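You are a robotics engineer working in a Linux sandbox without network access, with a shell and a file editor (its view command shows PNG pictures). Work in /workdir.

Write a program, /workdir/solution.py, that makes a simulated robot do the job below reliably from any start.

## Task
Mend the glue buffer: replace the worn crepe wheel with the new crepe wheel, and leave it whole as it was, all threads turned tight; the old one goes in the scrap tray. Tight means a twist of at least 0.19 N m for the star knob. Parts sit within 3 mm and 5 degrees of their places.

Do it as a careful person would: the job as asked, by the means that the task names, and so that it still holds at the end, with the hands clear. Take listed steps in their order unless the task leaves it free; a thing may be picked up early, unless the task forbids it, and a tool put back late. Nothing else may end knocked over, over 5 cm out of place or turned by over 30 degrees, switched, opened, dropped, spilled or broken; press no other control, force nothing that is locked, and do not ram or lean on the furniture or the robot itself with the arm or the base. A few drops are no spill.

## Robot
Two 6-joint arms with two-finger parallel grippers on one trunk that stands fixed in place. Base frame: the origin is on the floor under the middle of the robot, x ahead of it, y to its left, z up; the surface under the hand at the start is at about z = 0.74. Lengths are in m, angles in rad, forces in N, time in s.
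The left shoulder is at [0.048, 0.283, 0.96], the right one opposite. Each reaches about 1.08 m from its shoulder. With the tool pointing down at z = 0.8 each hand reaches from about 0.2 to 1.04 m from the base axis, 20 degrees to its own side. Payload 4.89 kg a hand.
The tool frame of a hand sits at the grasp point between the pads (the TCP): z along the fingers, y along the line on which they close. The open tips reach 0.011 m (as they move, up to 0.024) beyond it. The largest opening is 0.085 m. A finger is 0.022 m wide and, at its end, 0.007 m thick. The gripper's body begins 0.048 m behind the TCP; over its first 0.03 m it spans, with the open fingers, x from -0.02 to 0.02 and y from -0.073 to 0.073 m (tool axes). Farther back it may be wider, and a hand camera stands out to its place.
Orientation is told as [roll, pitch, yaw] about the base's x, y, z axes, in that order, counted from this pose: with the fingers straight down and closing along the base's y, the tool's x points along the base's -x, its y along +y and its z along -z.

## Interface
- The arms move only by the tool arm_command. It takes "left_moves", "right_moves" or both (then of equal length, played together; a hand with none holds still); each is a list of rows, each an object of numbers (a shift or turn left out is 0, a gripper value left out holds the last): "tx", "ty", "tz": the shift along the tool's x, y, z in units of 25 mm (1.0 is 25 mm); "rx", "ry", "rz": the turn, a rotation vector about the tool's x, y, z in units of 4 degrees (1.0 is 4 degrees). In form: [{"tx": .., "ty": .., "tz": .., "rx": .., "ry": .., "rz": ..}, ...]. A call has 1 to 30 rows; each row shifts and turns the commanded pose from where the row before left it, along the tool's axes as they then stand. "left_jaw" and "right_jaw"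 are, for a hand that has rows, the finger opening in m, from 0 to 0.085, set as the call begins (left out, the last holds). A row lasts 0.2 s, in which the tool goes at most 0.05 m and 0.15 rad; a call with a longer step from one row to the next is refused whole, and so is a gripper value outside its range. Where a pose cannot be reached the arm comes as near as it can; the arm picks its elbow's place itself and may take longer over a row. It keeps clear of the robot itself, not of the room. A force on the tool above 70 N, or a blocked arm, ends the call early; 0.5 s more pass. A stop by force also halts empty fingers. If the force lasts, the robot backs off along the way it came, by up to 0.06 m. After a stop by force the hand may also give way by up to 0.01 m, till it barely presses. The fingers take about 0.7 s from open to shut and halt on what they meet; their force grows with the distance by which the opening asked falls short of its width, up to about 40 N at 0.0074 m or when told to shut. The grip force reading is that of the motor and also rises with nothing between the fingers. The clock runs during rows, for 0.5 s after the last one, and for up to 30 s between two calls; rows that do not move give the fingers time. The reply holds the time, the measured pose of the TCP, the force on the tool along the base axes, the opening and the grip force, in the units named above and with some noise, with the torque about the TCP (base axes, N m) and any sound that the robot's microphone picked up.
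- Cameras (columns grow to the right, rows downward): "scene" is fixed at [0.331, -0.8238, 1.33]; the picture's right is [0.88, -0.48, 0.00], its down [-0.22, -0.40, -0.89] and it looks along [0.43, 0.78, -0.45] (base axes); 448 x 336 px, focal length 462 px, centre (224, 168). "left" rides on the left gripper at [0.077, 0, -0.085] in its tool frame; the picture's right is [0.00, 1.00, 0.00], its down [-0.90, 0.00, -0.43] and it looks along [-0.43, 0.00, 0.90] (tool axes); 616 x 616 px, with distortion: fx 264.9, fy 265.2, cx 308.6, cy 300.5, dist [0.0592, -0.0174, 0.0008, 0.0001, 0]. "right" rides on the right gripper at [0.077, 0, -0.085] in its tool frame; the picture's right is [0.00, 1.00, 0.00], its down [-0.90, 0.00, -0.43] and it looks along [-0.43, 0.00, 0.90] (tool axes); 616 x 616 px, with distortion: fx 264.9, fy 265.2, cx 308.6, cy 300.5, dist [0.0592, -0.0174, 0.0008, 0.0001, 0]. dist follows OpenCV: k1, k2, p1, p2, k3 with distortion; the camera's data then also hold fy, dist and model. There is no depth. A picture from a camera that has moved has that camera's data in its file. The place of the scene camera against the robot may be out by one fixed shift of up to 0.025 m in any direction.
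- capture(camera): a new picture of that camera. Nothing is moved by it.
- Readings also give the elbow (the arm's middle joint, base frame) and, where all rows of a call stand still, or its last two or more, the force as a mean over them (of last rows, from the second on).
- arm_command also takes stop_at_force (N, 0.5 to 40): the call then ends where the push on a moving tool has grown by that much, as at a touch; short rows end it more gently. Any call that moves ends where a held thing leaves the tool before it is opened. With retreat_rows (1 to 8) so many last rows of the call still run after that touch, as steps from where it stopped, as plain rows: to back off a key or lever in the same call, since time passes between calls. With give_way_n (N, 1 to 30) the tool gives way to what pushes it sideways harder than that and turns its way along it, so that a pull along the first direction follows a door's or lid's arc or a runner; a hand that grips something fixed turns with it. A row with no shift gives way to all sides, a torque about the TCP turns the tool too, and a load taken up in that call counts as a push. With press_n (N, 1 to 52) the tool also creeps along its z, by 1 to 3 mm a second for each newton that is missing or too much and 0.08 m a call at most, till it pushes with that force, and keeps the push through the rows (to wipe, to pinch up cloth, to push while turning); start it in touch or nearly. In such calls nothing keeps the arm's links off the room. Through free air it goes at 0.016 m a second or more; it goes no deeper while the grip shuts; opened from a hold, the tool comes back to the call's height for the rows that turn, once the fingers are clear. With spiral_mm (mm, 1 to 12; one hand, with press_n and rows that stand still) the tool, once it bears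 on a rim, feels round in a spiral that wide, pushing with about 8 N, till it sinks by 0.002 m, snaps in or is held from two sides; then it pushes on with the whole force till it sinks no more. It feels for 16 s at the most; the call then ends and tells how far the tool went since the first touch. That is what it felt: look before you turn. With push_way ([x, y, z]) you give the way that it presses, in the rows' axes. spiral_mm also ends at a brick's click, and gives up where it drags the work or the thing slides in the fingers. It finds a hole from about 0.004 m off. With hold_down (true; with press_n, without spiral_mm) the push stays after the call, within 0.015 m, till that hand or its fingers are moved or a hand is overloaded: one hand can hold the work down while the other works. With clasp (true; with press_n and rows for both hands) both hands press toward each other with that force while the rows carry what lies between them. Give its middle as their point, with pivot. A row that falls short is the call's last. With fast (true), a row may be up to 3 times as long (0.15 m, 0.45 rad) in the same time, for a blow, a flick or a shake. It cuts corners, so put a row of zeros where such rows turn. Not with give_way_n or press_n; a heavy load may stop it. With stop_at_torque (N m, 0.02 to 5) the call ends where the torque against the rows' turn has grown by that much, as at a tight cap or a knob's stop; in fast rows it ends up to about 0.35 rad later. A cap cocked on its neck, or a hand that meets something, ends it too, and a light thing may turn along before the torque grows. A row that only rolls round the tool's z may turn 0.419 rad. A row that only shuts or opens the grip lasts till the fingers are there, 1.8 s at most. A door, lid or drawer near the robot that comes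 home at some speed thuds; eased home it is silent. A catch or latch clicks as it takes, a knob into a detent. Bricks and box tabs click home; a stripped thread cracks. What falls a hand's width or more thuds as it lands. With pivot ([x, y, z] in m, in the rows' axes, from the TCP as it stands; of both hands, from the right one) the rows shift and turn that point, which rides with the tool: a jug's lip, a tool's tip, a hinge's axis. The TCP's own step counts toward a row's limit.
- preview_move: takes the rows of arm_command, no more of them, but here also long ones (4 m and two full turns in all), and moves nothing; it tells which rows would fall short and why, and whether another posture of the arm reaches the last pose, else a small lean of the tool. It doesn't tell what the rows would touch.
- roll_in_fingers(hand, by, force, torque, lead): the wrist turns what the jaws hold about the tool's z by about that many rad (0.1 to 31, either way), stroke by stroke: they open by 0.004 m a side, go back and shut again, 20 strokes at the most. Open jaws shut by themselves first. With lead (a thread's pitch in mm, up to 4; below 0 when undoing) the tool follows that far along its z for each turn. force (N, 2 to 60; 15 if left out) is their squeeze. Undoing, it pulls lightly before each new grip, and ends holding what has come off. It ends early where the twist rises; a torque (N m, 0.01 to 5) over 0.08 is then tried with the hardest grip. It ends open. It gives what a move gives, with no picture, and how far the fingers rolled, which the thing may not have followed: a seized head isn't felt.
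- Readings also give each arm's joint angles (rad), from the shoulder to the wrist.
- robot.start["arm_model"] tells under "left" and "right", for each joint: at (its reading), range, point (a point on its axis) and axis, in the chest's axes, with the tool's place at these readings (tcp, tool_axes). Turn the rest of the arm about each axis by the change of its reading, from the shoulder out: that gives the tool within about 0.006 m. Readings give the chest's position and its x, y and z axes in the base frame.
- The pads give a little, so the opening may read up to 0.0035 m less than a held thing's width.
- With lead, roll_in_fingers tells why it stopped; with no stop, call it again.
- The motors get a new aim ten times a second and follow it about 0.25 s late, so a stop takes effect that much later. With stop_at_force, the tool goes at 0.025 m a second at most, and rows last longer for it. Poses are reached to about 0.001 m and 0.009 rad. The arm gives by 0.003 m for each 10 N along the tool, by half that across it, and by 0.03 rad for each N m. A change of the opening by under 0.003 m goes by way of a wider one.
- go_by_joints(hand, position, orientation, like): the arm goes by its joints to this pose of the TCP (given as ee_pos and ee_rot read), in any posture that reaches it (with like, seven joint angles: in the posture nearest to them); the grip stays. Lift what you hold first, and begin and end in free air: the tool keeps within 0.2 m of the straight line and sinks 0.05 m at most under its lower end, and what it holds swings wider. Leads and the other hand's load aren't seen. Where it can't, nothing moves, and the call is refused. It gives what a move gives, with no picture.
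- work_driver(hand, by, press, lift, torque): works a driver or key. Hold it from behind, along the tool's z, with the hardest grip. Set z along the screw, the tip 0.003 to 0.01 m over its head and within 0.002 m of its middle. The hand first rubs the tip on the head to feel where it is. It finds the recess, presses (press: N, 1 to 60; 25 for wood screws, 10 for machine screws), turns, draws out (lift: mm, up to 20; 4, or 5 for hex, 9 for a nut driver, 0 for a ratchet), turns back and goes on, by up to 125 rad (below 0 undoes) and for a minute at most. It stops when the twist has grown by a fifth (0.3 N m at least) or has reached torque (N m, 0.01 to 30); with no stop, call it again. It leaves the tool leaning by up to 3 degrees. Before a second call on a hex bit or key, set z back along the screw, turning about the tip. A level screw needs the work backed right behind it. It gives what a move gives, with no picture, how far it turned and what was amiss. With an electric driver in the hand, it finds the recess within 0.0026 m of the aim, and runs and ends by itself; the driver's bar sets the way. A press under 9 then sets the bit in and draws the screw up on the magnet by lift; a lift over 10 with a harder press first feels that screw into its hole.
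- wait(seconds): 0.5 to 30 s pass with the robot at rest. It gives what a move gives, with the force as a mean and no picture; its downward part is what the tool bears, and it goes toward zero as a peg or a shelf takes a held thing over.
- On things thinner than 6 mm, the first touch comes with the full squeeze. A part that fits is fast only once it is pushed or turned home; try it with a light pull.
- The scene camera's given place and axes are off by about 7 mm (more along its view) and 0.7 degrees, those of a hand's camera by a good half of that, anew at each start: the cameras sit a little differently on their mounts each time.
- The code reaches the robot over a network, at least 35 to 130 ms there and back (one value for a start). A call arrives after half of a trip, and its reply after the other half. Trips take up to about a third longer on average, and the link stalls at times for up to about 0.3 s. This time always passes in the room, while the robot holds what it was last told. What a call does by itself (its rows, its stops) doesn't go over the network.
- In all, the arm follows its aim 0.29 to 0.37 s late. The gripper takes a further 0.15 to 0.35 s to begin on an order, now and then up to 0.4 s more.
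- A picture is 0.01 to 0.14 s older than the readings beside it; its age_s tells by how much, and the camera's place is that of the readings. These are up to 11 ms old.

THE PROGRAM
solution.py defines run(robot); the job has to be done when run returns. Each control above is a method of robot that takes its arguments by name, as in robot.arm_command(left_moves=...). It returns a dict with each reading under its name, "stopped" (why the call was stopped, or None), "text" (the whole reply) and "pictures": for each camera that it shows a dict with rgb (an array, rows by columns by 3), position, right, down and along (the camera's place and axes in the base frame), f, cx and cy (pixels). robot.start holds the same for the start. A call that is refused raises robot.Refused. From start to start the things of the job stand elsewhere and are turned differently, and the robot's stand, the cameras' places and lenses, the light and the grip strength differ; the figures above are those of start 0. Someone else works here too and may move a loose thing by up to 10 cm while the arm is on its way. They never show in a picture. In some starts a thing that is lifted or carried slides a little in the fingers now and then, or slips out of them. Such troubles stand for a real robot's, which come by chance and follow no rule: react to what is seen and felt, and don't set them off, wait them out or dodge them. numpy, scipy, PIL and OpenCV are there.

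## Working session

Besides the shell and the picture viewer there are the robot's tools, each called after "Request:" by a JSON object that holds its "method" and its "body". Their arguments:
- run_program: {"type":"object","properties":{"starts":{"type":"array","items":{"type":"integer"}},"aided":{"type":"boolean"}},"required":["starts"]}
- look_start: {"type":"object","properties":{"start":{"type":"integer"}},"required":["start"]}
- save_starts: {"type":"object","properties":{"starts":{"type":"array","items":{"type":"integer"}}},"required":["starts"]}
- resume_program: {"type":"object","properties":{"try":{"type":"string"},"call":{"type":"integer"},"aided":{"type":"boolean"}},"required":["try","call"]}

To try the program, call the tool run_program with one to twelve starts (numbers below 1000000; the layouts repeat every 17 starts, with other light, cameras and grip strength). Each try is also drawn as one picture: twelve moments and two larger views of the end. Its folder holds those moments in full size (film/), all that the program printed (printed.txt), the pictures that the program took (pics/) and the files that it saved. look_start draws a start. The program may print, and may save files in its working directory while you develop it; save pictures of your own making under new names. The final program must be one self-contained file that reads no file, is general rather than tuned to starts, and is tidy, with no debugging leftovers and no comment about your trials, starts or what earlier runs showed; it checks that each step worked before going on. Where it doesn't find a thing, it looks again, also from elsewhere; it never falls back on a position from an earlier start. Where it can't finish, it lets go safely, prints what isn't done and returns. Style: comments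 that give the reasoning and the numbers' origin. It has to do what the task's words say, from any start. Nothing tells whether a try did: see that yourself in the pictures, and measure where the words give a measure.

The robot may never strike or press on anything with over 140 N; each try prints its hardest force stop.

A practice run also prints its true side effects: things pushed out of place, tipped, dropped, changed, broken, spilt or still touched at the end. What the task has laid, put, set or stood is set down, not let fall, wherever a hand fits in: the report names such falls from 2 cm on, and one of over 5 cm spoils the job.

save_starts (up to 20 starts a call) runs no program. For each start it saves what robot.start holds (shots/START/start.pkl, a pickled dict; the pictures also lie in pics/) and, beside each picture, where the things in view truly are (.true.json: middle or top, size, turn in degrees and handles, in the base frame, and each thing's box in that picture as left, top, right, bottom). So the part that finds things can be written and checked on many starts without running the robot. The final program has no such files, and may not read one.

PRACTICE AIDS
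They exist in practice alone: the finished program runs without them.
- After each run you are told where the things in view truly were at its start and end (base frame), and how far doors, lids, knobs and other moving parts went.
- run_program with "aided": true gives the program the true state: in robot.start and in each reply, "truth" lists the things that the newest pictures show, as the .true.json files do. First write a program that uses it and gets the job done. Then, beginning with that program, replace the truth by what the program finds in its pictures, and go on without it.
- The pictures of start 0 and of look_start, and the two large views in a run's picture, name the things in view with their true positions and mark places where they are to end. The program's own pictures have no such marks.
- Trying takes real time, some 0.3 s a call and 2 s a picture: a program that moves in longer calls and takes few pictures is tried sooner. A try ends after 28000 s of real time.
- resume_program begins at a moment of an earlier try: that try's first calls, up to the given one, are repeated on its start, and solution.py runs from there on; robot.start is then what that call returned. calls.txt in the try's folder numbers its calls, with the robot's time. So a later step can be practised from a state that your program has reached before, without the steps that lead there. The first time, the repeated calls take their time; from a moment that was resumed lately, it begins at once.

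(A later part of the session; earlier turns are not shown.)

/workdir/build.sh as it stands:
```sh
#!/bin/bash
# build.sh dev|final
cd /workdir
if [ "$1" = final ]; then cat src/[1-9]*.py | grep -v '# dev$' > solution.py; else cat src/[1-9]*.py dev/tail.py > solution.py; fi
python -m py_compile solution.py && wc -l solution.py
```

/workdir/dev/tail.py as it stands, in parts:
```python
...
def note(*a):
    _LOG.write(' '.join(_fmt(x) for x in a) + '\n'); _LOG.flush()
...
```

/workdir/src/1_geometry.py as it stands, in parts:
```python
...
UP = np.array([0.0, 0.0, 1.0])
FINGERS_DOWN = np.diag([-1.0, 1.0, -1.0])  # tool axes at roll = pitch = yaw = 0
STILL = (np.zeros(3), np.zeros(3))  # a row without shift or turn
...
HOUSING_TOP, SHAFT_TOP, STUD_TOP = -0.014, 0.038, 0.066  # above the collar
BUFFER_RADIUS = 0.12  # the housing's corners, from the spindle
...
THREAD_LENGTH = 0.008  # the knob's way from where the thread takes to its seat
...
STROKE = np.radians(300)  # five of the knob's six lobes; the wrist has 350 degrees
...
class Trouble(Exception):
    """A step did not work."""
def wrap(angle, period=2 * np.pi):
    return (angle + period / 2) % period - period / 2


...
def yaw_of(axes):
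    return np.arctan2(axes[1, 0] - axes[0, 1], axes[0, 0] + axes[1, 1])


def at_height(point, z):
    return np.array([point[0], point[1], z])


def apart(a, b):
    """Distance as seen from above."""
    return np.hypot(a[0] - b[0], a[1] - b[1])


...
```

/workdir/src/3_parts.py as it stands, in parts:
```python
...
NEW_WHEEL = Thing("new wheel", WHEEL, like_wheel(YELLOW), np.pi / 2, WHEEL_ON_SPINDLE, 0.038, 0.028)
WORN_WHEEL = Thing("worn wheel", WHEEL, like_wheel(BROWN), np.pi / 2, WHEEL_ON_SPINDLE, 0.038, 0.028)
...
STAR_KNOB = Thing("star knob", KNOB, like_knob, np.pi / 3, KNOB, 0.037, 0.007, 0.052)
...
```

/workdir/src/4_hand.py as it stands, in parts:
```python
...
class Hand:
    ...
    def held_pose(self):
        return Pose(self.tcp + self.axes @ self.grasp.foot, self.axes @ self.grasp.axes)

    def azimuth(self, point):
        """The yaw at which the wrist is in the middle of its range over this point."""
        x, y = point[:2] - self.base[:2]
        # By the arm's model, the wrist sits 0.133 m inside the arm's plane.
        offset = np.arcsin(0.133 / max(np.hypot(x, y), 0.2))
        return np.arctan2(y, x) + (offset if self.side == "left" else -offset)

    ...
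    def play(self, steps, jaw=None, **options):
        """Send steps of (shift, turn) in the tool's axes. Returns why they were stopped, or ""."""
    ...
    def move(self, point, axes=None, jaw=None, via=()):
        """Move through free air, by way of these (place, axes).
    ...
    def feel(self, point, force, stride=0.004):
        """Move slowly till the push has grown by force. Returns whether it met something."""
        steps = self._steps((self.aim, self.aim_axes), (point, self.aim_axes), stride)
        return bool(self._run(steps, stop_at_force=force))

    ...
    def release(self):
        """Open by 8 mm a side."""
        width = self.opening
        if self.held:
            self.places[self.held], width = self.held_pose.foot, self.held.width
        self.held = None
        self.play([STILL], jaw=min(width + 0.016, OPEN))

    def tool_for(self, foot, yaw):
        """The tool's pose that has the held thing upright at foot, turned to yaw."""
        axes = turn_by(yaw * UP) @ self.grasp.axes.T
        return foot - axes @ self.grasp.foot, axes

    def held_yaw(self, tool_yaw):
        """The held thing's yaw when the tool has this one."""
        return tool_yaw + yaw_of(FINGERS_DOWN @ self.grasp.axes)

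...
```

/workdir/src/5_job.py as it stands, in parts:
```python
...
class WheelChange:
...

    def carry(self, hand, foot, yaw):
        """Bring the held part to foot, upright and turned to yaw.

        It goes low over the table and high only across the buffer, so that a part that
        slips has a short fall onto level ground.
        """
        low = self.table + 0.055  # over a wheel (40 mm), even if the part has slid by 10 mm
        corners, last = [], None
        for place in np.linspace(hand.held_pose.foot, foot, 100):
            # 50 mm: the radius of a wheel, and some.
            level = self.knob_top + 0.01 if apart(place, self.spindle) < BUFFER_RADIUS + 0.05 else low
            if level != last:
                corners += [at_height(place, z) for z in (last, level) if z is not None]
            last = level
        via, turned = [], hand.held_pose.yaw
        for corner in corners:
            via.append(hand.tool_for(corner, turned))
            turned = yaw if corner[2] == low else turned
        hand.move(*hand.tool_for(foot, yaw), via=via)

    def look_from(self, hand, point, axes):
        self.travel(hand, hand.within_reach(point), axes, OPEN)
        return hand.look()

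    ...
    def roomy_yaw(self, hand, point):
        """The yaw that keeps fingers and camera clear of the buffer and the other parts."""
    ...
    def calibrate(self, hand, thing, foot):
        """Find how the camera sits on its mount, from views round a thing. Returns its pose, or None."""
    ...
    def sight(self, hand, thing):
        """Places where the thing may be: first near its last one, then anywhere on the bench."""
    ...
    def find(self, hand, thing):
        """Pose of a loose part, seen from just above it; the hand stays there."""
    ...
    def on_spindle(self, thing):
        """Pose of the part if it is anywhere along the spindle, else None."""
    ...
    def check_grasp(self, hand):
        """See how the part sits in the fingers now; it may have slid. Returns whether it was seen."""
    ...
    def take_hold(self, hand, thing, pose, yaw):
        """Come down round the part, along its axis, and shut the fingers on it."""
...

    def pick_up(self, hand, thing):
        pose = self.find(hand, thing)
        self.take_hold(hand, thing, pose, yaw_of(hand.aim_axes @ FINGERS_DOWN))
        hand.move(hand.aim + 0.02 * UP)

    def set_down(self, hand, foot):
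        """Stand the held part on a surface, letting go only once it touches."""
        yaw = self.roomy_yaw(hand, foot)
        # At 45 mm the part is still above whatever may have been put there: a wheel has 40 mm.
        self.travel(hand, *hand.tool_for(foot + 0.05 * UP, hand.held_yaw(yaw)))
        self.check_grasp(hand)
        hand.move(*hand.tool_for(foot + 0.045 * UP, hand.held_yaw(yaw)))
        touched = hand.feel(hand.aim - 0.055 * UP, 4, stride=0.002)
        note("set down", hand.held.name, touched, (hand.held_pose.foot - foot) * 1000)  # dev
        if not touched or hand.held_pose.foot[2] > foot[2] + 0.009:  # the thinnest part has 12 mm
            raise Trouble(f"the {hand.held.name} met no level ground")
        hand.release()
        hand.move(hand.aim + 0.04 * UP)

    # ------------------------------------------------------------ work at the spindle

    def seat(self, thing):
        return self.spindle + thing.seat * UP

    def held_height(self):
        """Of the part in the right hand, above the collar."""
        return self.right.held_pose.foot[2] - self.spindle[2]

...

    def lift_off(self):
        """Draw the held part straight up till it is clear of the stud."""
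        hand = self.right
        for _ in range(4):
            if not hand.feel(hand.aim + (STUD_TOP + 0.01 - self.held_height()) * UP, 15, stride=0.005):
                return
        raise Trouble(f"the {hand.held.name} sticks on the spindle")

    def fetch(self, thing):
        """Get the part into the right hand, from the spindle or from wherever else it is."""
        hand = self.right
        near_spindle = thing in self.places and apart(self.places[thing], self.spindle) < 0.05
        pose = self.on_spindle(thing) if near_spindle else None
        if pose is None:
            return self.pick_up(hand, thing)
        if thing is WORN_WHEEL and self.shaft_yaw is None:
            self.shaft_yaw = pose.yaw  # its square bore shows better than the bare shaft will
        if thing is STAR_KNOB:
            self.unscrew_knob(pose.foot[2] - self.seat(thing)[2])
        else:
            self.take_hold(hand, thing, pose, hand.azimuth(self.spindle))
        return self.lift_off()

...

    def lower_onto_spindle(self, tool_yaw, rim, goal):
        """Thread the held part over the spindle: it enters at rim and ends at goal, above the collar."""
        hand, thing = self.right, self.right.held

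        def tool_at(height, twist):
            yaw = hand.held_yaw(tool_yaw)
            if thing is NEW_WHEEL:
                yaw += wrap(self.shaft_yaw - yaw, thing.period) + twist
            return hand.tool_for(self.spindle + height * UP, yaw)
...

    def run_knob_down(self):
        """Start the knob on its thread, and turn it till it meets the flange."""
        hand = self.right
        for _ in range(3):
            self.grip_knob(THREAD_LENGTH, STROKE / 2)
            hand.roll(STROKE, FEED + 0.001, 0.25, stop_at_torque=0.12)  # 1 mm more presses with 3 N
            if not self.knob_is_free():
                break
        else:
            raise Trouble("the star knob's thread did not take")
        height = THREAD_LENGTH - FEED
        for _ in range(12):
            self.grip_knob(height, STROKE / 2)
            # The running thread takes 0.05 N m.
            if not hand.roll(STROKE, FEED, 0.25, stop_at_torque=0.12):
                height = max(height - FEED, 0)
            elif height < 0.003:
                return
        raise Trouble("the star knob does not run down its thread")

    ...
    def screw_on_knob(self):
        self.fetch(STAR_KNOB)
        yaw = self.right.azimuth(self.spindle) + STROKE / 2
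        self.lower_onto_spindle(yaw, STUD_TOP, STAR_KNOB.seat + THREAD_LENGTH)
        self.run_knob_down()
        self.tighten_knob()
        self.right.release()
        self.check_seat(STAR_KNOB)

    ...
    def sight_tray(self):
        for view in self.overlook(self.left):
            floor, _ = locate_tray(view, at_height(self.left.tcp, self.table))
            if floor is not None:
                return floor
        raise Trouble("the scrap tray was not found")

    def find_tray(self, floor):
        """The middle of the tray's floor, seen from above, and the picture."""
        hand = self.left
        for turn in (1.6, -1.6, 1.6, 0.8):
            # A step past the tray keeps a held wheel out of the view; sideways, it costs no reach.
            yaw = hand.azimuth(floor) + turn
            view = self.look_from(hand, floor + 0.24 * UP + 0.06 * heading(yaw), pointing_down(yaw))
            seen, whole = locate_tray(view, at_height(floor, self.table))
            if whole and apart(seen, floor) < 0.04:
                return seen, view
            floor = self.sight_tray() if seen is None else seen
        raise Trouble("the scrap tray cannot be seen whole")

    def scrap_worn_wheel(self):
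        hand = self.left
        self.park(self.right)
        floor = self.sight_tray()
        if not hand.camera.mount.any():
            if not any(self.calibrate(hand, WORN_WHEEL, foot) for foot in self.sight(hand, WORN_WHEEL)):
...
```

```bash
cd /workdir && for s in 4 10; do grep -n 'pushed' -B9 runs/014_start$s/log.txt | cut -c1-170 | grep -v 'capture\|    fit'; done
```

```text
188-  #148 t310.7 r n9  [0.850 -0.099 0.984] e [-0.1  0.6  0.7] [-0.002 0.002 -0.148] F [-0.02  0.41 -1.04] T -0.050 w 37.800  
189-  #149 t311.5 r n1 {'force': 8} [0.850 -0.100 0.981] e [0.2 0.2 1. ] [-0.004 0.002 -0.148] F [ 1.1  0.3 -1.5] T 0.010 w 37.800  
190-  #150 t312.8 r n3  [0.850 -0.100 0.977] e [0.3 0.4 0.6] [-0.004 0.002 -0.148] F [ 0.2   0.23 -1.28] T 0.000 w 37.800  
193-in hand new wheel [[ 0.2055  0.0241 -0.2137] [-0.0673 -0.3698  0.478 ] [ 0.8498 -0.0997  0.9249]]
194-  #152 t314.4 r n3  [0.850 -0.100 0.971] e [-0.3  0.3  0.6] [-0.004 0.002 -0.140] F [ 0.21 -0.09 -1.44] T -0.020 w 37.800  
195-  #153 t315.6 r n3  [0.850 -0.099 0.965] e [-0.1  0.5  0.7] [-0.004 0.002 -0.140] F [ 0.11 -0.38 -1.5 ] T -0.030 w 37.800  
196-  #154 t319.1 r n26 {'force': 5} [0.850 -0.100 0.928] e [ 0.1  0.3 40.1] [-0.004 0.002 -0.140] F [0.2 0.6 0. ] T 0.040 w 37.800 the force on the tool changed by as mu
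197:pushed new wheel 5 35.514
198-  #155 t322.5 r n14 {'force': 15} [0.850 -0.100 0.893] e [-0.3 -0.3  4.4] [-0.002 -0.002 -0.140] F [-1.8 -0.9  6.6] T -0.020 w 37.800  
199:pushed new wheel 15 0.414
--
223-  #171 t352.2 r n13  [0.850 -0.100 0.956] e [0.3 0.1 1.1] [0.004 0.007 0.227] F [ 0.38 -0.04 -1.13] T 0.030 w 47.500  
224-  #172 t353.1 r n1 {'force': 8} [0.850 -0.100 0.951] e [0.2 0.2 0.8] [0.004 0.007 0.227] F [-0.7  0.4 -0.7] T 0.000 w 47.500  
225-  #173 t354.4 r n3  [0.850 -0.100 0.948] e [0.3 0.1 0.6] [0.004 0.007 0.227] F [ 0.15  0.03 -1.43] T 0.050 w 47.500  
228-in hand flange [[-0.0323 -0.0889  0.0152] [ 0.2086 -0.1886 -0.0079] [ 0.8502 -0.1     0.9247]]
229-  #175 t355.8 r n3  [0.850 -0.100 0.942] e [0.1 0.1 0.4] [0.004 0.007 0.227] F [-0.03  0.02 -1.55] T -0.020 w 47.500  
230-  #176 t357.0 r n3  [0.850 -0.100 0.936] e [0.3 0.3 0.7] [0.004 0.007 0.227] F [-0.04  0.29 -1.58] T -0.010 w 47.500  
231-  #177 t360.5 r n13 {'force': 5} [0.849 -0.099 0.903] e [-0.5  0.8  4.4] [0.004 0.007 0.227] F [ 0.4 -0.8  1.1] T 0.000 w 47.500 the force on the tool changed by as m
232:pushed flange 5 -0.117
--
256-  #193 t390.6 r n21  [0.849 -0.099 0.961] e [-0.8  1.4 -0.5] [0.002 0.001 2.848] F [ 0.45  0.59 -0.02] T -0.020 w 36.400  
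257-  #194 t391.4 r n1 {'force': 8} [0.849 -0.099 0.957] e [-1.   1.2 -0.8] [0.002 0.001 2.847] F [-0.8  0.5 -1.2] T 0.020 w 36.400  
258-  #195 t392.7 r n3  [0.849 -0.099 0.955] e [-0.8  1.1  0.1] [0.002 0.001 2.847] F [ 0.02 -0.15 -0.49] T 0.000 w 36.400  
261-in hand star knob [[-1.1647  0.0851  1.0895] [ -0.8707  -0.1531 -59.7351] [ 0.848  -0.0987  0.9231]]
262-  #197 t394.4 r n3  [0.851 -0.101 0.949] e [-0.1  0.3 -0.5] [-0.017 -0.003 2.846] F [ 0.04 -0.06 -0.62] T -0.010 w 36.400  
263-  #198 t395.7 r n3  [0.851 -0.100 0.944] e [-0.   0.4  0. ] [-0.017 -0.003 2.846] F [ 0.43 -0.03 -0.48] T -0.040 w 36.400  
264-  #199 t397.7 r n6 {'force': 5} [0.851 -0.101 0.930] e [-0.7  0.2  2.9] [-0.016 -0.003 2.846] F [ 0.5 -0.1  1.2] T -0.020 w 36.400 the force on the tool changed by as
265:pushed star knob 5 -1.082
164-  #132 t291.3 r n10  [0.798 -0.002 0.984] e [-1.7 -1.4  0.9] [0.003 -0.002 1.103] F [-0.24  0.46 -1.51] T 0.010 w 37.400  
165-  #133 t292.3 r n1 {'force': 8} [0.799 -0.002 0.979] e [-1.2 -1.1  0. ] [0.004 -0.002 1.101] F [ 0.7 -1.1 -1.5] T 0.030 w 37.400  
166-  #134 t293.6 r n3  [0.799 -0.001 0.976] e [-0.4 -0.4  0.1] [0.004 -0.002 1.101] F [ 0.14 -0.05 -1.27] T 0.010 w 37.400  
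169-in hand new wheel [[ 0.204  -0.0692 -0.2082] [ 0.0827 -0.4355 -0.1606] [ 0.7995 -0.0004  0.9241]]
170-  #136 t295.5 r n3  [0.800 -0.000 0.970] e [-0.  -0.1  0.5] [-0.003 0.009 1.101] F [ 0.09 -0.18 -1.63] T 0.000 w 37.400  
171-  #137 t296.9 r n3  [0.800 -0.000 0.964] e [ 0.1 -0.1  0.3] [-0.003 0.009 1.101] F [ 0.09 -0.02 -1.55] T 0.040 w 37.400  
172-  #138 t303.1 r n26 {'force': 5} [0.800 -0.001 0.892] e [-0.  -0.7  4.6] [-0.003 0.007 1.101] F [-0.5  0.   0.4] T 0.000 w 37.400 the force on the tool changed by as 
173:pushed new wheel 5 0.307
--
197-  #154 t334.4 r n10  [0.801 0.001 0.956] e [0.1 0.2 0.9] [0.002 0.000 0.357] F [ 0.43 -0.02 -1.39] T -0.030 w 44.300  
198-  #155 t335.3 r n1 {'force': 8} [0.802 0.000 0.952] e [ 0.9 -0.2  1. ] [0.002 0.000 0.357] F [ 0.  -0.1 -0.8] T 0.020 w 44.300  
199-  #156 t336.7 r n3  [0.802 0.000 0.949] e [ 1.  -0.2  0.4] [0.002 0.000 0.357] F [ 0.36  0.14 -1.6 ] T -0.040 w 44.300  
202-in hand flange [[-0.0122 -0.0943  5.1341] [-0.0275 -0.1332 -0.1459] [ 0.8011 -0.0003  0.919 ]]
203-  #158 t338.3 r n3  [0.801 0.000 0.948] e [-0.2 -0.3  0.5] [0.002 0.000 0.357] F [ 0.13  0.02 -1.57] T 0.030 w 44.300  
204-  #159 t339.7 r n3  [0.801 0.000 0.942] e [-0.3 -0.5  0.4] [0.002 0.000 0.357] F [ 0.17  0.05 -1.54] T -0.010 w 44.300  
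205-  #160 t343.2 r n13 {'force': 5} [0.801 0.000 0.909] e [ 0.3 -0.1  4.2] [0.002 0.000 0.357] F [ 0.5 -0.6  0.3] T -0.010 w 44.300 the force on the tool changed by as m
206:pushed flange 5 -0.136
--
231-  #177 t375.9 r n1 {'force': 8} [0.799 0.000 0.956] e [-0.4  0.2 -0.7] [-0.002 -0.007 2.976] F [ 0.5 -0.2 -0.6] T -0.010 w 35.200  
232-  #178 t377.2 r n3  [0.799 0.000 0.953] e [-0.4  0.1 -0.4] [-0.002 -0.005 2.976] F [ 0.03  0.04 -0.32] T 0.010 w 35.200  
236-in hand star knob [[-0.7672 -0.0914  9.36  ] [ -0.3092   0.4763 -59.4585] [0.7987 0.0003 0.914 ]]
237-  #180 t379.1 r n3  [0.800 0.000 0.956] e [-0.4  0.3 -1.1] [-0.002 -0.007 2.976] F [-0.09 -0.17 -0.2 ] T 0.010 w 35.200  
238-  #181 t380.5 r n3  [0.800 0.000 0.950] e [-0.2  0.5 -0.7] [-0.002 -0.005 2.976] F [-0.03  0.02 -0.26] T -0.010 w 35.200  
239-  #182 t382.2 r n6 {'force': 5} [0.801 -0.001 0.943] e [ 0.2 -0.9  7.8] [-0.002 -0.005 2.976] F [ 0.3 -0.5  1.5] T 0.000 w 35.200 the force on the tool changed by as 
240:pushed star knob 5 4.342
```

```bash
cd /workdir && python - <<'E'
p='src/5_job.py'; s=open(p).read()
def sub(a,b,new):
    global s
    i=s.index(a); j=s.index(b,i); s=s[:i]+new+s[j:]
sub("    def carry(self","    def look_from(self",'''    def carry(self, hand, goal, yaw):
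        """Lift the held part and bring it over goal, upright and turned to yaw.

        It goes low over the table and high only across the buffer, so that a part that
        slips has a short fall onto level ground.
        """
        low = self.table + 0.055  # clears a wheel (40 mm), even after sliding by 10 mm
        high = self.knob_top + 0.01
        via, turned, last = [], hand.held_pose.yaw, None
        for place in np.linspace(hand.held_pose.foot, goal, 100):
            level = high if apart(place, self.spindle) < BUFFER_RADIUS + 0.05 else low  # a wheel's radius more
            if level != last:
                via += [hand.tool_for(at_height(place, z), turned) for z in (last, level) if z]
            turned, last = yaw if level == low else turned, level
        hand.move(*hand.tool_for(at_height(goal, last), yaw), via=via)

''')
sub("    def pick_up(self","    # ------------------------------------------------------------ work at the spindle",'''    def pick_up(self, hand, thing):
        pose = self.find(hand, thing)
        self.take_hold(hand, thing, pose, yaw_of(hand.aim_axes @ FINGERS_DOWN))

    def set_down(self, hand, foot):
        """Stand the held part on a surface, letting go only once it touches."""
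        yaw = hand.held_yaw(self.roomy_yaw(hand, foot))
        self.carry(hand, foot, yaw)
        self.check_grasp(hand)
        # At 45 mm the part is still above whatever may have been put there.
        hand.move(*hand.tool_for(foot + 0.045 * UP, hand.held_pose.yaw))
        touched = hand.feel(hand.aim - 0.055 * UP, 4, stride=0.003)
        note("set down", hand.held.name, touched, (hand.held_pose.foot - foot) * 1000)  # dev
        if not touched or hand.held_pose.foot[2] > foot[2] + 0.009:  # the thinnest part has 12 mm
            raise Trouble(f"the {hand.held.name} met no level ground")
        hand.release()
        hand.move(hand.aim + 0.04 * UP)

''')
sub("    def lift_off(self","    def fetch(self",'''    def lift_off(self):
        """Draw the held part straight up to the end of the stud, feeling whether it sticks."""
        hand = self.right
        for _ in range(4):
            rise = STUD_TOP - 0.001 - self.held_height()
            if rise < 0.001 or not hand.feel(hand.aim + rise * UP, 12, stride=0.005):
                return
        raise Trouble(f"the {hand.held.name} sticks on the spindle")

''')
sub("    def lower_onto_spindle(self","    def run_knob_down(self",'''    def lower_onto_spindle(self, rim, goal):
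        """Thread the held part over the spindle: it enters at rim and ends at goal, above the collar."""
        hand, thing = self.right, self.right.held

        def push(force):
            way = self.held_height() - goal + 0.004  # 4 mm beyond home, to build up the force
            hand.feel(hand.aim - way * UP, force, stride=0.003)
            note("pushed", thing.name, force, (self.held_height() - goal) * 1000)  # dev

        # The square bore has 0.05 rad of play either way.
        for twist in (0, 0.045, -0.045):
            self.carry(hand, hand.held_pose.foot, hand.held_pose.yaw)
            if not self.check_grasp(hand):
                raise Trouble(f"the {thing.name} sits badly in the fingers")
            yaw = hand.held_yaw(hand.azimuth(self.spindle))
            if thing is NEW_WHEEL:
                yaw += wrap(self.shaft_yaw - yaw, thing.period) + twist
            self.carry(hand, self.spindle, yaw)
            hand.move(*hand.tool_for(self.spindle + (STUD_TOP + 0.01) * UP, yaw))
            push(5)
            if self.held_height() > rim - 0.002:
                hand.play([STILL] * 5, press_n=10, spiral_mm=3)
                note("spiral", thing.name, (self.held_height() - goal) * 1000)  # dev
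            if goal + 0.0015 < self.held_height() < rim - 0.002:  # on, but rubbing
                push(15)
            if self.held_height() > goal + 0.002:
                self.check_grasp(hand)  # it may be home all the same, having slid
            if self.held_height() < goal + 0.003:
                return
            self.lift_off()
        raise Trouble(f"the {thing.name} does not go on")

    def check_seat(self, thing):
        """Of the 3 mm and 5 degrees allowed, 1 mm and 2.4 degrees are left for the camera's error."""
        pose = self.on_spindle(thing)
        if pose is None or np.linalg.norm(pose.foot - self.seat(thing)) > 0.002 or pose.tilt > 0.045:
            raise Trouble(f"the {thing.name} is not on its seat")

    def put_on(self, thing):
        self.fetch(thing)
        self.lower_onto_spindle(SHAFT_TOP if thing is NEW_WHEEL else STUD_TOP, thing.seat)
        self.right.release()
        self.check_seat(thing)

''')
s=s.replace('''        yaw = self.right.azimuth(self.spindle) + STROKE / 2
        self.lower_onto_spindle(yaw, STUD_TOP, STAR_KNOB.seat + THREAD_LENGTH)
''','''        self.lower_onto_spindle(STUD_TOP, STAR_KNOB.seat + THREAD_LENGTH)
''')
s=s.replace('''            # A step past the tray keeps a held wheel out of the view; sideways, it costs no reach.
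''','''            # A step past the tray keeps the fingers out of the view; sideways, it costs no reach.
''')
s=s.replace('''        floor = self.sight_tray()
        if not hand.camera.mount.any():
            if not any(self.calibrate(hand, WORN_WHEEL, foot) for foot in self.sight(hand, WORN_WHEEL)):
                raise Trouble("the worn wheel was not found")
        self.pick_up(hand, WORN_WHEEL)
        floor, _ = self.find_tray(floor)
        self.set_down(hand, floor)
''','''        floor = self.sight_tray()
        if not hand.camera.mount.any():
            if not any(self.calibrate(hand, WORN_WHEEL, foot) for foot in self.sight(hand, WORN_WHEEL)):
                raise Trouble("the worn wheel was not found")
        floor, _ = self.find_tray(floor)
        self.pick_up(hand, WORN_WHEEL)
        self.set_down(hand, floor)
''')
open(p,'w').write(s)
E
./build.sh dev
```

```text
1179 solution.py
```

Request:
{"method": "run_program", "body": {"starts": [17,18,19,20,21,22], "aided": true}}

```text
start 17: the program ran to its end; ended at 623 s after 291 calls; force stops 0; side effects: none; picture: runs/016_start17/film.png
truly, at the start (base frame, m): new crepe wheel middle [0.657, -0.291, 0.76], turned -157.0 degrees; steel flange middle [0.7, -0.05, 0.886], turned -90.0 degrees; star knob middle [0.7, -0.05, 0.904], turned -90.0 degrees; worn crepe wheel middle [0.7, -0.05, 0.86], turned -90.0 degrees; scrap tray top [0.73, 0.222, 0.744], turned -53.0 degrees; scrap tray middle [0.73, 0.222, 0.757], turned -53.0 degrees
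truly, at the end (base frame, m): new crepe wheel middle [0.7, -0.05, 0.86], turned -179.0 degrees; steel flange middle [0.7, -0.051, 0.886], turned -74.0 degrees; star knob middle [0.7, -0.05, 0.904], turned -12.0 degrees; worn crepe wheel middle [0.731, 0.221, 0.764], turned -54.0 degrees; scrap tray top [0.73, 0.222, 0.744], turned -53.0 degrees
Attempt 1: the flange slipped out of the fingers.
The wheel is changed.

start 18: the program ran to its end; ended at 554 s after 274 calls; force stops 0; side effects: none; picture: runs/016_start18/film.png
truly, at the start (base frame, m): new crepe wheel middle [0.666, -0.344, 0.76], turned 88.0 degrees; steel flange middle [0.65, -0.1, 0.886], turned -90.0 degrees; star knob middle [0.65, -0.1, 0.904], turned -90.0 degrees; worn crepe wheel middle [0.65, -0.1, 0.86], turned -90.0 degrees; scrap tray top [0.63, 0.201, 0.744], turned -53.0 degrees; scrap tray middle [0.63, 0.201, 0.757], turned -53.0 degrees
truly, at the end (base frame, m): new crepe wheel middle [0.65, -0.1, 0.86], turned 89.0 degrees; steel flange middle [0.649, -0.1, 0.886], turned -171.0 degrees; star knob middle [0.65, -0.1, 0.904], turned -2.0 degrees; worn crepe wheel middle [0.63, 0.202, 0.764], turned -49.0 degrees; scrap tray top [0.631, 0.201, 0.744], turned -53.0 degrees
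Attempt 1: the flange slipped out of the fingers.
The wheel is changed.

start 19: the program ran to its end; ended at 292 s after 138 calls; force stops 0; side effects: none; picture: runs/016_start19/film.png
truly, at the start (base frame, m): new crepe wheel middle [0.69, -0.248, 0.76], turned 147.0 degrees; steel flange middle [0.8, 0.0, 0.886], turned -90.0 degrees; star knob middle [0.8, 0.0, 0.904], turned -90.0 degrees; worn crepe wheel middle [0.8, 0.0, 0.86], turned -90.0 degrees; scrap tray top [0.855, 0.259, 0.744], turned -123.0 degrees
truly, at the end (base frame, m): new crepe wheel middle [0.69, -0.248, 0.76], turned 147.0 degrees; steel flange middle [0.514, -0.042, 0.762], turned 170.0 degrees; star knob middle [0.488, -0.079, 0.752], turned 0.0 degrees; worn crepe wheel middle [0.8, 0.0, 0.86], turned -90.0 degrees; scrap tray top [0.855, 0.259, 0.744], turned -123.0 degrees
Attempt 1: the star knob slipped out of the fingers.
Attempt 1: the flange slipped out of the fingers.
Attempt 2: something is in the right hand's way.
Attempt 3: something is in the right hand's way.
Attempt 4: something is in the right hand's way.
Attempt 5: something is in the right hand's way.
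Not done: take off the flange; take off the worn wheel; fit the new wheel; fit the flange; screw the star knob tight; put the worn wheel in the scrap tray.

start 20: the program ran to its end; ended at 535 s after 261 calls; force stops 0; side effects: none; picture: runs/016_start20/film.png
truly, at the start (base frame, m): new crepe wheel middle [0.811, -0.264, 0.76], turned 118.0 degrees; steel flange middle [0.75, -0.05, 0.886], turned -90.0 degrees; star knob middle [0.75, -0.05, 0.904], turned -90.0 degrees; worn crepe wheel middle [0.75, -0.05, 0.86], turned -90.0 degrees; scrap tray top [0.72, 0.293, 0.744], turned -58.0 degrees
truly, at the end (base frame, m): new crepe wheel middle [0.75, -0.05, 0.86], turned 91.0 degrees; steel flange middle [0.751, -0.051, 0.886], turned -94.0 degrees; star knob middle [0.75, -0.05, 0.904], turned 3.0 degrees; worn crepe wheel middle [0.722, 0.294, 0.764], turned -51.0 degrees; scrap tray top [0.72, 0.293, 0.744], turned -58.0 degrees
The wheel is changed.

start 21: the program ran to its end; ended at 576 s after 264 calls; force stops 0; side effects: none; picture: runs/016_start21/film.png
truly, at the start (base frame, m): new crepe wheel middle [0.807, -0.306, 0.76], turned -174.0 degrees; steel flange middle [0.85, -0.1, 0.886], turned -90.0 degrees; star knob middle [0.85, -0.1, 0.904], turned -90.0 degrees; worn crepe wheel middle [0.85, -0.1, 0.86], turned -90.0 degrees; scrap tray top [0.849, 0.214, 0.744], turned -106.0 degrees
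truly, at the end (base frame, m): new crepe wheel middle [0.85, -0.1, 0.86], turned 180.0 degrees; steel flange middle [0.85, -0.1, 0.886], turned -93.0 degrees; star knob middle [0.85, -0.1, 0.904], turned 3.0 degrees; worn crepe wheel middle [0.851, 0.212, 0.764], turned -56.0 degrees; scrap tray top [0.849, 0.214, 0.744], turned -106.0 degrees
The wheel is changed.

start 22: the program ran to its end; ended at 535 s after 267 calls; force stops 0; side effects: none; picture: runs/016_start22/film.png
truly, at the start (base frame, m): new crepe wheel middle [0.677, -0.198, 0.76], turned -59.0 degrees; steel flange middle [0.8, 0.0, 0.886], turned -90.0 degrees; star knob middle [0.8, 0.0, 0.904], turned -90.0 degrees; worn crepe wheel middle [0.8, 0.0, 0.86], turned -90.0 degrees; scrap tray top [0.779, 0.392, 0.744], turned -83.0 degrees; scrap tray middle [0.779, 0.392, 0.757], turned -83.0 degrees
truly, at the end (base frame, m): new crepe wheel middle [0.8, 0.0, 0.86], turned -90.0 degrees; steel flange middle [0.799, 0.001, 0.886], turned -92.0 degrees; star knob middle [0.8, 0.0, 0.904], turned 1.0 degrees; worn crepe wheel middle [0.779, 0.391, 0.764], turned -60.0 degrees; scrap tray top [0.779, 0.392, 0.744], turned -83.0 degrees
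The wheel is changed.
```

```bash
cd /workdir && grep -n 'TROUBLE' -B12 runs/016_start19/log.txt | cut -c1-260 | sed -n 1,60p; ls runs/016_start19/pics | tail -20
```

```text
73-  #61 t135.0 r n3  [0.800 -0.000 0.932] e [ 0.4 -0.1 -2.4] [0.000 0.003 2.977] F [ 3.48  2.25 -5.19] T -0.010 w 35.200  
74-  #62 t135.9 r n1  [0.800 -0.000 0.932] e [ 0.3 -0.1  1.6] [0.000 0.003 2.977] F [4.1 2.2 1.5] T -0.020 w 35.200  
75-  #63 t137.5 r n1 {'jaw': 0.053} [0.799 -0.001 0.932] e [-0.6 -0.5  1.3] [0.000 0.003 2.977] F [1.12 0.97 0.03] T 0.000 w 53.300  
76-  #64 t141.1 r n14  [0.800 -0.001 0.931] e [-0.2 -0.5  1.2] [0.000 0.000 -2.264] F [-0.2 -0.3  0.3] T -0.030 w 53.300  
77-  #65 t142.4 r n3  [0.800 -0.001 0.932] e [-0.1 -0.5  1.5] [0.001 0.000 -2.260] F [-0.18  0.08  0.01] T 0.000 w 53.300  
78-  #66 t144.6 r n1 {'jaw': 0} [0.800 -0.001 0.932] e [-0.3 -0.2  1.4] [0.000 0.000 -2.260] F [-0.44  0.47  0.23] T 0.030 w 37.900  
79-  #67 t148.2 r n14  [0.800 0.000 0.932] e [-0.4  0.6  0.9] [-0.002 0.000 2.974] F [ 1.  -1.5 -0.3] T 0.010 w 37.900  
80-  #68 t149.5 r n3  [0.800 0.000 0.936] e [-0.4  0.4  0.8] [-0.002 0.000 2.970] F [ 0.06 -0.05 -0.16] T 0.030 w 37.900  
81-  #69 t150.5 r n1  [0.799 0.000 0.932] e [-0.7  0.7  0.9] [-0.002 0.000 2.970] F [-0.3  0.1 -0.3] T 0.010 w 37.900  
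82-  #70 t151.7 r n2 {'force': 12} [0.800 -0.001 0.938] e [-0.2 -0.4  1.2] [-0.002 0.000 2.970] F [ 0.4 -0.2 -0.7] T -0.010 w 37.900  
83-  #71 t158.4 r n30  [0.595 -0.058 0.829] e [-0.   0.4  1.7] [0.000 -0.003 0.656] F [-0.6  0.2 -0.3] T 0.000 w 0.000  
84-  #72 t160.2 r n1 {'jaw': 0.053} [0.595 -0.058 0.829] e [-0.1  0.5  1.7] [0.000 -0.003 0.656] F [-0.01  0.07  0.15] T -0.010 w 52.700  
85:TROUBLE the star knob slipped out of the fingers
--
117-  #93 t198.2 r n11 {'jaw': 0.085} [0.816 -0.049 0.954] e [-0.7 -1.4 -2.7] [0.002 0.002 -1.241] F [ 0.53  0.16 -0.02] T 0.020 w 85.500  
118-  #94 capture | new [0.69, -0.248, 0.76] y147.0 t0 | steel [0.8, 0.0, 0.886] y-90.0 t0 | star [0.488, -0.079, 0.752] y0.0 t0 | worn [0.8, 0.0, 0.86] y-90.0 t0 | scrap [0.855, 0.259, 0.744] y-123.0 t | scrap [0.855, 0.259, 0.757] y-123.0 t0
119-  #95 t201.9 r n14 {'jaw': 0.085} [0.800 -0.000 0.955] e [ 0.5 -0.2 -1.2] [0.002 0.000 0.361] F [0.03 0.14 0.09] T -0.020 w 85.500  
120-  #96 capture | new [0.69, -0.248, 0.76] y147.0 t0 | steel [0.8, 0.0, 0.886] y-90.0 t0 | star [0.488, -0.079, 0.752] y0.0 t0 | worn [0.8, 0.0, 0.86] y-90.0 t0 | scrap [0.855, 0.259, 0.744] y-123.0 t | scrap [0.855, 0.259, 0.757] y-123.0 t0
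121-    fit flange [ 0.7999 -0.0002  0.8807] 0.000 -0.461 0.921
122-on spindle flange [[-0.0173  0.0122  0.2795] -0.916 0.000]
123-  #97 t203.5 r n3 {'jaw': 0.068} [0.800 -0.000 0.921] e [ 0.4  0.1 -1.2] [0.002 0.000 0.361] F [ 0.35  0.17 -0.15] T -0.010 w 68.200  
124-  #98 t205.3 r n5 {'force': 8} [0.800 -0.000 0.904] e [ 0.3  0.2 -0.2] [0.002 0.000 0.361] F [0.  0.3 0.2] T -0.030 w 68.200  
125-  #99 t207.5 r n1 {'jaw': 0} [0.800 -0.000 0.904] e [0.3 0.1 0. ] [0.004 0.000 0.361] F [-0.01 -0.19  0.01] T 0.000 w 44.500  
126-  #100 t209.5 r n5 {'force': 12} [0.800 0.001 0.929] e [ 0.2  0.7 -0. ] [0.002 0.000 0.361] F [-0.7  1.3 -1.1] T 0.000 w 44.500  
127-  #101 t212.0 r n16  [0.629 -0.001 0.949] e [ 38.5  -0.8 129.8] [0.002 -0.014 0.361] F [-0.5  0.1  0. ] T 0.020 w 0.100 the held thing left the tool; the commanded pose is now the measured one {'heard': 'thud'}
128-  #102 t213.7 r n1 {'jaw': 0.064} [0.629 -0.001 0.948] e [ 0.   0.2 -0.7] [0.002 -0.010 0.361] F [ 0.06  0.11 -0.04] T -0.010 w 64.000  
129:TROUBLE the flange slipped out of the fingers
130-  #103 t215.1 r n1 {'jaw': 0.08} [0.629 -0.001 0.948] e [ 0.   0.2 -0.6] [0.002 -0.012 0.361] F [ 0.3  -0.05 -0.07] T 0.000 w 80.300  
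131-  #104 t216.5 r n3  [0.628 -0.002 0.955] e [-1.  -0.5 -0.3] [0.002 -0.010 0.361] F [-0.3   0.3  -0.15] T 0.000 w 80.300  
132-  #105 t218.4 r n6 {'jaw': 0.085} [0.591 -0.001 1.071] e [ 1.2 -1.1  0.3] [0.003 0.001 -0.002] F [-0.58 -0.22  0.49] T 0.000 w 84.900  
133-  #106 capture | new [0.69, -0.248, 0.76] y147.0 t0 | steel [0.514, -0.042, 0.762] y170.0 t90 | star [0.488, -0.079, 0.752] y0.0 t0 | worn [0.8, 0.0, 0.86] y-90.0 t0 | scrap [0.855, 0.259, 0.744] y-123.0 t
134-free spot [0.61   0.0278 0.7404] 0.090
135-  #107 t220.6 r n6 {'jaw': 0.085} [0.629 -0.001 0.970] e [-0.2  0.  -0.4] [0.003 0.000 0.449] F [ 0.29  0.08 -0.12] T 0.010 w 84.900  
136-  #108 capture | new [0.69, -0.248, 0.76] y147.0 t0 | steel [0.514, -0.042, 0.762] y170.0 t90 | star [0.488, -0.079, 0.752] y0.0 t0 | worn [0.8, 0.0, 0.86] y-90.0 t0 | scrap [0.855, 0.259, 0.744] y-123.0 t | scrap [0.855, 0.259, 0.757] y-123.0 t0
137-      candidate flange [0.7428 0.0071 0.7404] 0.456
138-      candidate flange [0.7418 0.0301 0.7404] 0.374
139-  #109 t224.8 r n7 {'jaw': 0.085} [0.744 0.009 0.955] e [ 0.8  1.9 -0.8] [-0.002 -0.002 -0.129] F [ 0.65  0.11 -0.08] T 0.020 w 84.900  
140-  #110 t230.8 r n16 {'force': 8} [0.744 0.008 0.836] e [ 1.   0.8 40.4] [0.000 -0.002 -0.129] F [ 0.2 -0.8  0.2] T 0.040 w 85.100 the force on the tool changed by as much as was asked; the commanded pose now lies on the row's line, as far along as the tool
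141:TROUBLE something is in the right hand's way
142-  #111 t231.9 r n1 {'jaw': 0.085} [0.744 0.008 0.836] e [0.9 0.9 0.1] [0.000 -0.002 -0.129] F [-0.2  -0.38  0.94] T 0.020 w 84.600  
143-  #112 t233.6 r n5  [0.742 0.008 0.956] e [-1.1  0.7  0.3] [0.000 -0.004 -0.129] F [-0.19 -0.02  0.48] T 0.040 w 84.600  
144-  #113 t235.8 r n7 {'jaw': 0.085} [0.590 0.001 1.070] e [ 0.2  1.4 -0.8] [-0.004 -0.001 -0.003] F [-0.7  -0.17  0.15] T 0.010 w 84.600  
145-  #114 capture | new [0.69, -0.248, 0.76] y147.0 t0 | steel [0.514, -0.042, 0.762] y170.0 t90 | star [0.488, -0.079, 0.752] y0.0 t0 | worn [0.8, 0.0, 0.86] y-90.0 t0 | scrap [0.855, 0.259, 0.744] y-123.0 t
146-free spot [0.612  0.0238 0.7404] 0.090
147-  #115 t238.0 r n6 {'jaw': 0.085} [0.629 0.002 0.970] e [ 0.6  3.  -0.9] [-0.002 -0.003 0.445] F [ 0.43  0.06 -0.36] T 0.010 w 84.600  
148-  #116 capture | new [0.69, -0.248, 0.76] y147.0 t0 | steel [0.514, -0.042, 0.762] y170.0 t90 | star [0.488, -0.079, 0.752] y0.0 t0 | worn [0.8, 0.0, 0.86] y-90.0 t0 | scrap [0.855, 0.259, 0.744] y-123.0 t | scrap [0.855, 0.259, 0.757] y-123.0 t0
149-      candidate flange [0.7418 0.0081 0.7404] 0.434
150-      candidate flange [0.7418 0.0791 0.7404] 0.376
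151-  #117 t242.1 r n7 {'jaw': 0.085} [0.742 0.006 0.956] e [-0.1 -1.8  0.9] [-0.003 0.002 -0.131] F [ 0.49  0.2  -0.14] T -0.010 w 84.600  
152-  #118 t248.2 r n17 {'force': 8} [0.742 0.007 0.836] e [ 0.5 -1.2 40.6] [-0.002 0.002 -0.131] F [-0.3 -1.3  2.1] T 0.020 w 85.100 the force on the tool changed by as much as was asked; the commanded pose now lies on the row's line, as far along as the tool
153:TROUBLE something is in the right hand's way
154-  #119 t249.1 r n1 {'jaw': 0.085} [0.742 0.007 0.836] e [ 0.5 -1.  -0. ] [-0.002 0.002 -0.131] F [-0.23 -0.77  1.35] T 0.000 w 84.800  
155-  #120 t250.9 r n5  [0.742 0.007 0.954] e [ 0.6 -0.9 -1.2] [-0.003 0.002 -0.131] F [-0.22 -0.1   0.81] T 0.010 w 84.800  
156-  #121 t253.1 r n7 {'jaw': 0.085} [0.592 0.001 1.069] e [ 2.   0.9 -1.8] [-0.004 0.000 -0.004] F [-1.06 -0.07 -0.11] T -0.020 w 84.800  
157-  #122 capture | new [0.69, -0.248, 0.76] y147.0 t0 | steel [0.514, -0.042, 0.762] y170.0 t90 | star [0.488, -0.079, 0.752] y0.0 t0 | worn [0.8, 0.0, 0.86] y-90.0 t0 | scrap [0.855, 0.259, 0.744] y-123.0 t
158-free spot [0.612  0.0278 0.7404] 0.090
159-  #123 t255.3 r n6 {'jaw': 0.085} [0.631 -0.001 0.967] e [ 1.8  0.3 -3. ] [0.000 -0.002 0.445] F [0.46 0.06 0.25] T -0.050 w 84.800  
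160-  #124 capture | new [0.69, -0.248, 0.76] y147.0 t0 | steel [0.514, -0.042, 0.762] y170.0 t90 | star [0.488, -0.079, 0.752] y0.0 t0 | worn [0.8, 0.0, 0.86] y-90.0 t0 | scrap [0.855, 0.259, 0.744] y-123.0 t | scrap [0.855, 0.259, 0.757] y-123.0 t0
161-      candidate flange [0.7428 0.0071 0.7404] 0.438
162-      candidate flange [0.7418 0.0801 0.7404] 0.379
118_right.json
118_right.png
120_right.json
120_right.png
132_right.json
132_right.png
134_right.json
134_right.png
141_right.json
141_right.png
143_right.json
143_right.png
150_right.json
150_right.png
152_right.json
152_right.png
159_right.json
159_right.png
161_right.json
161_right.png
```

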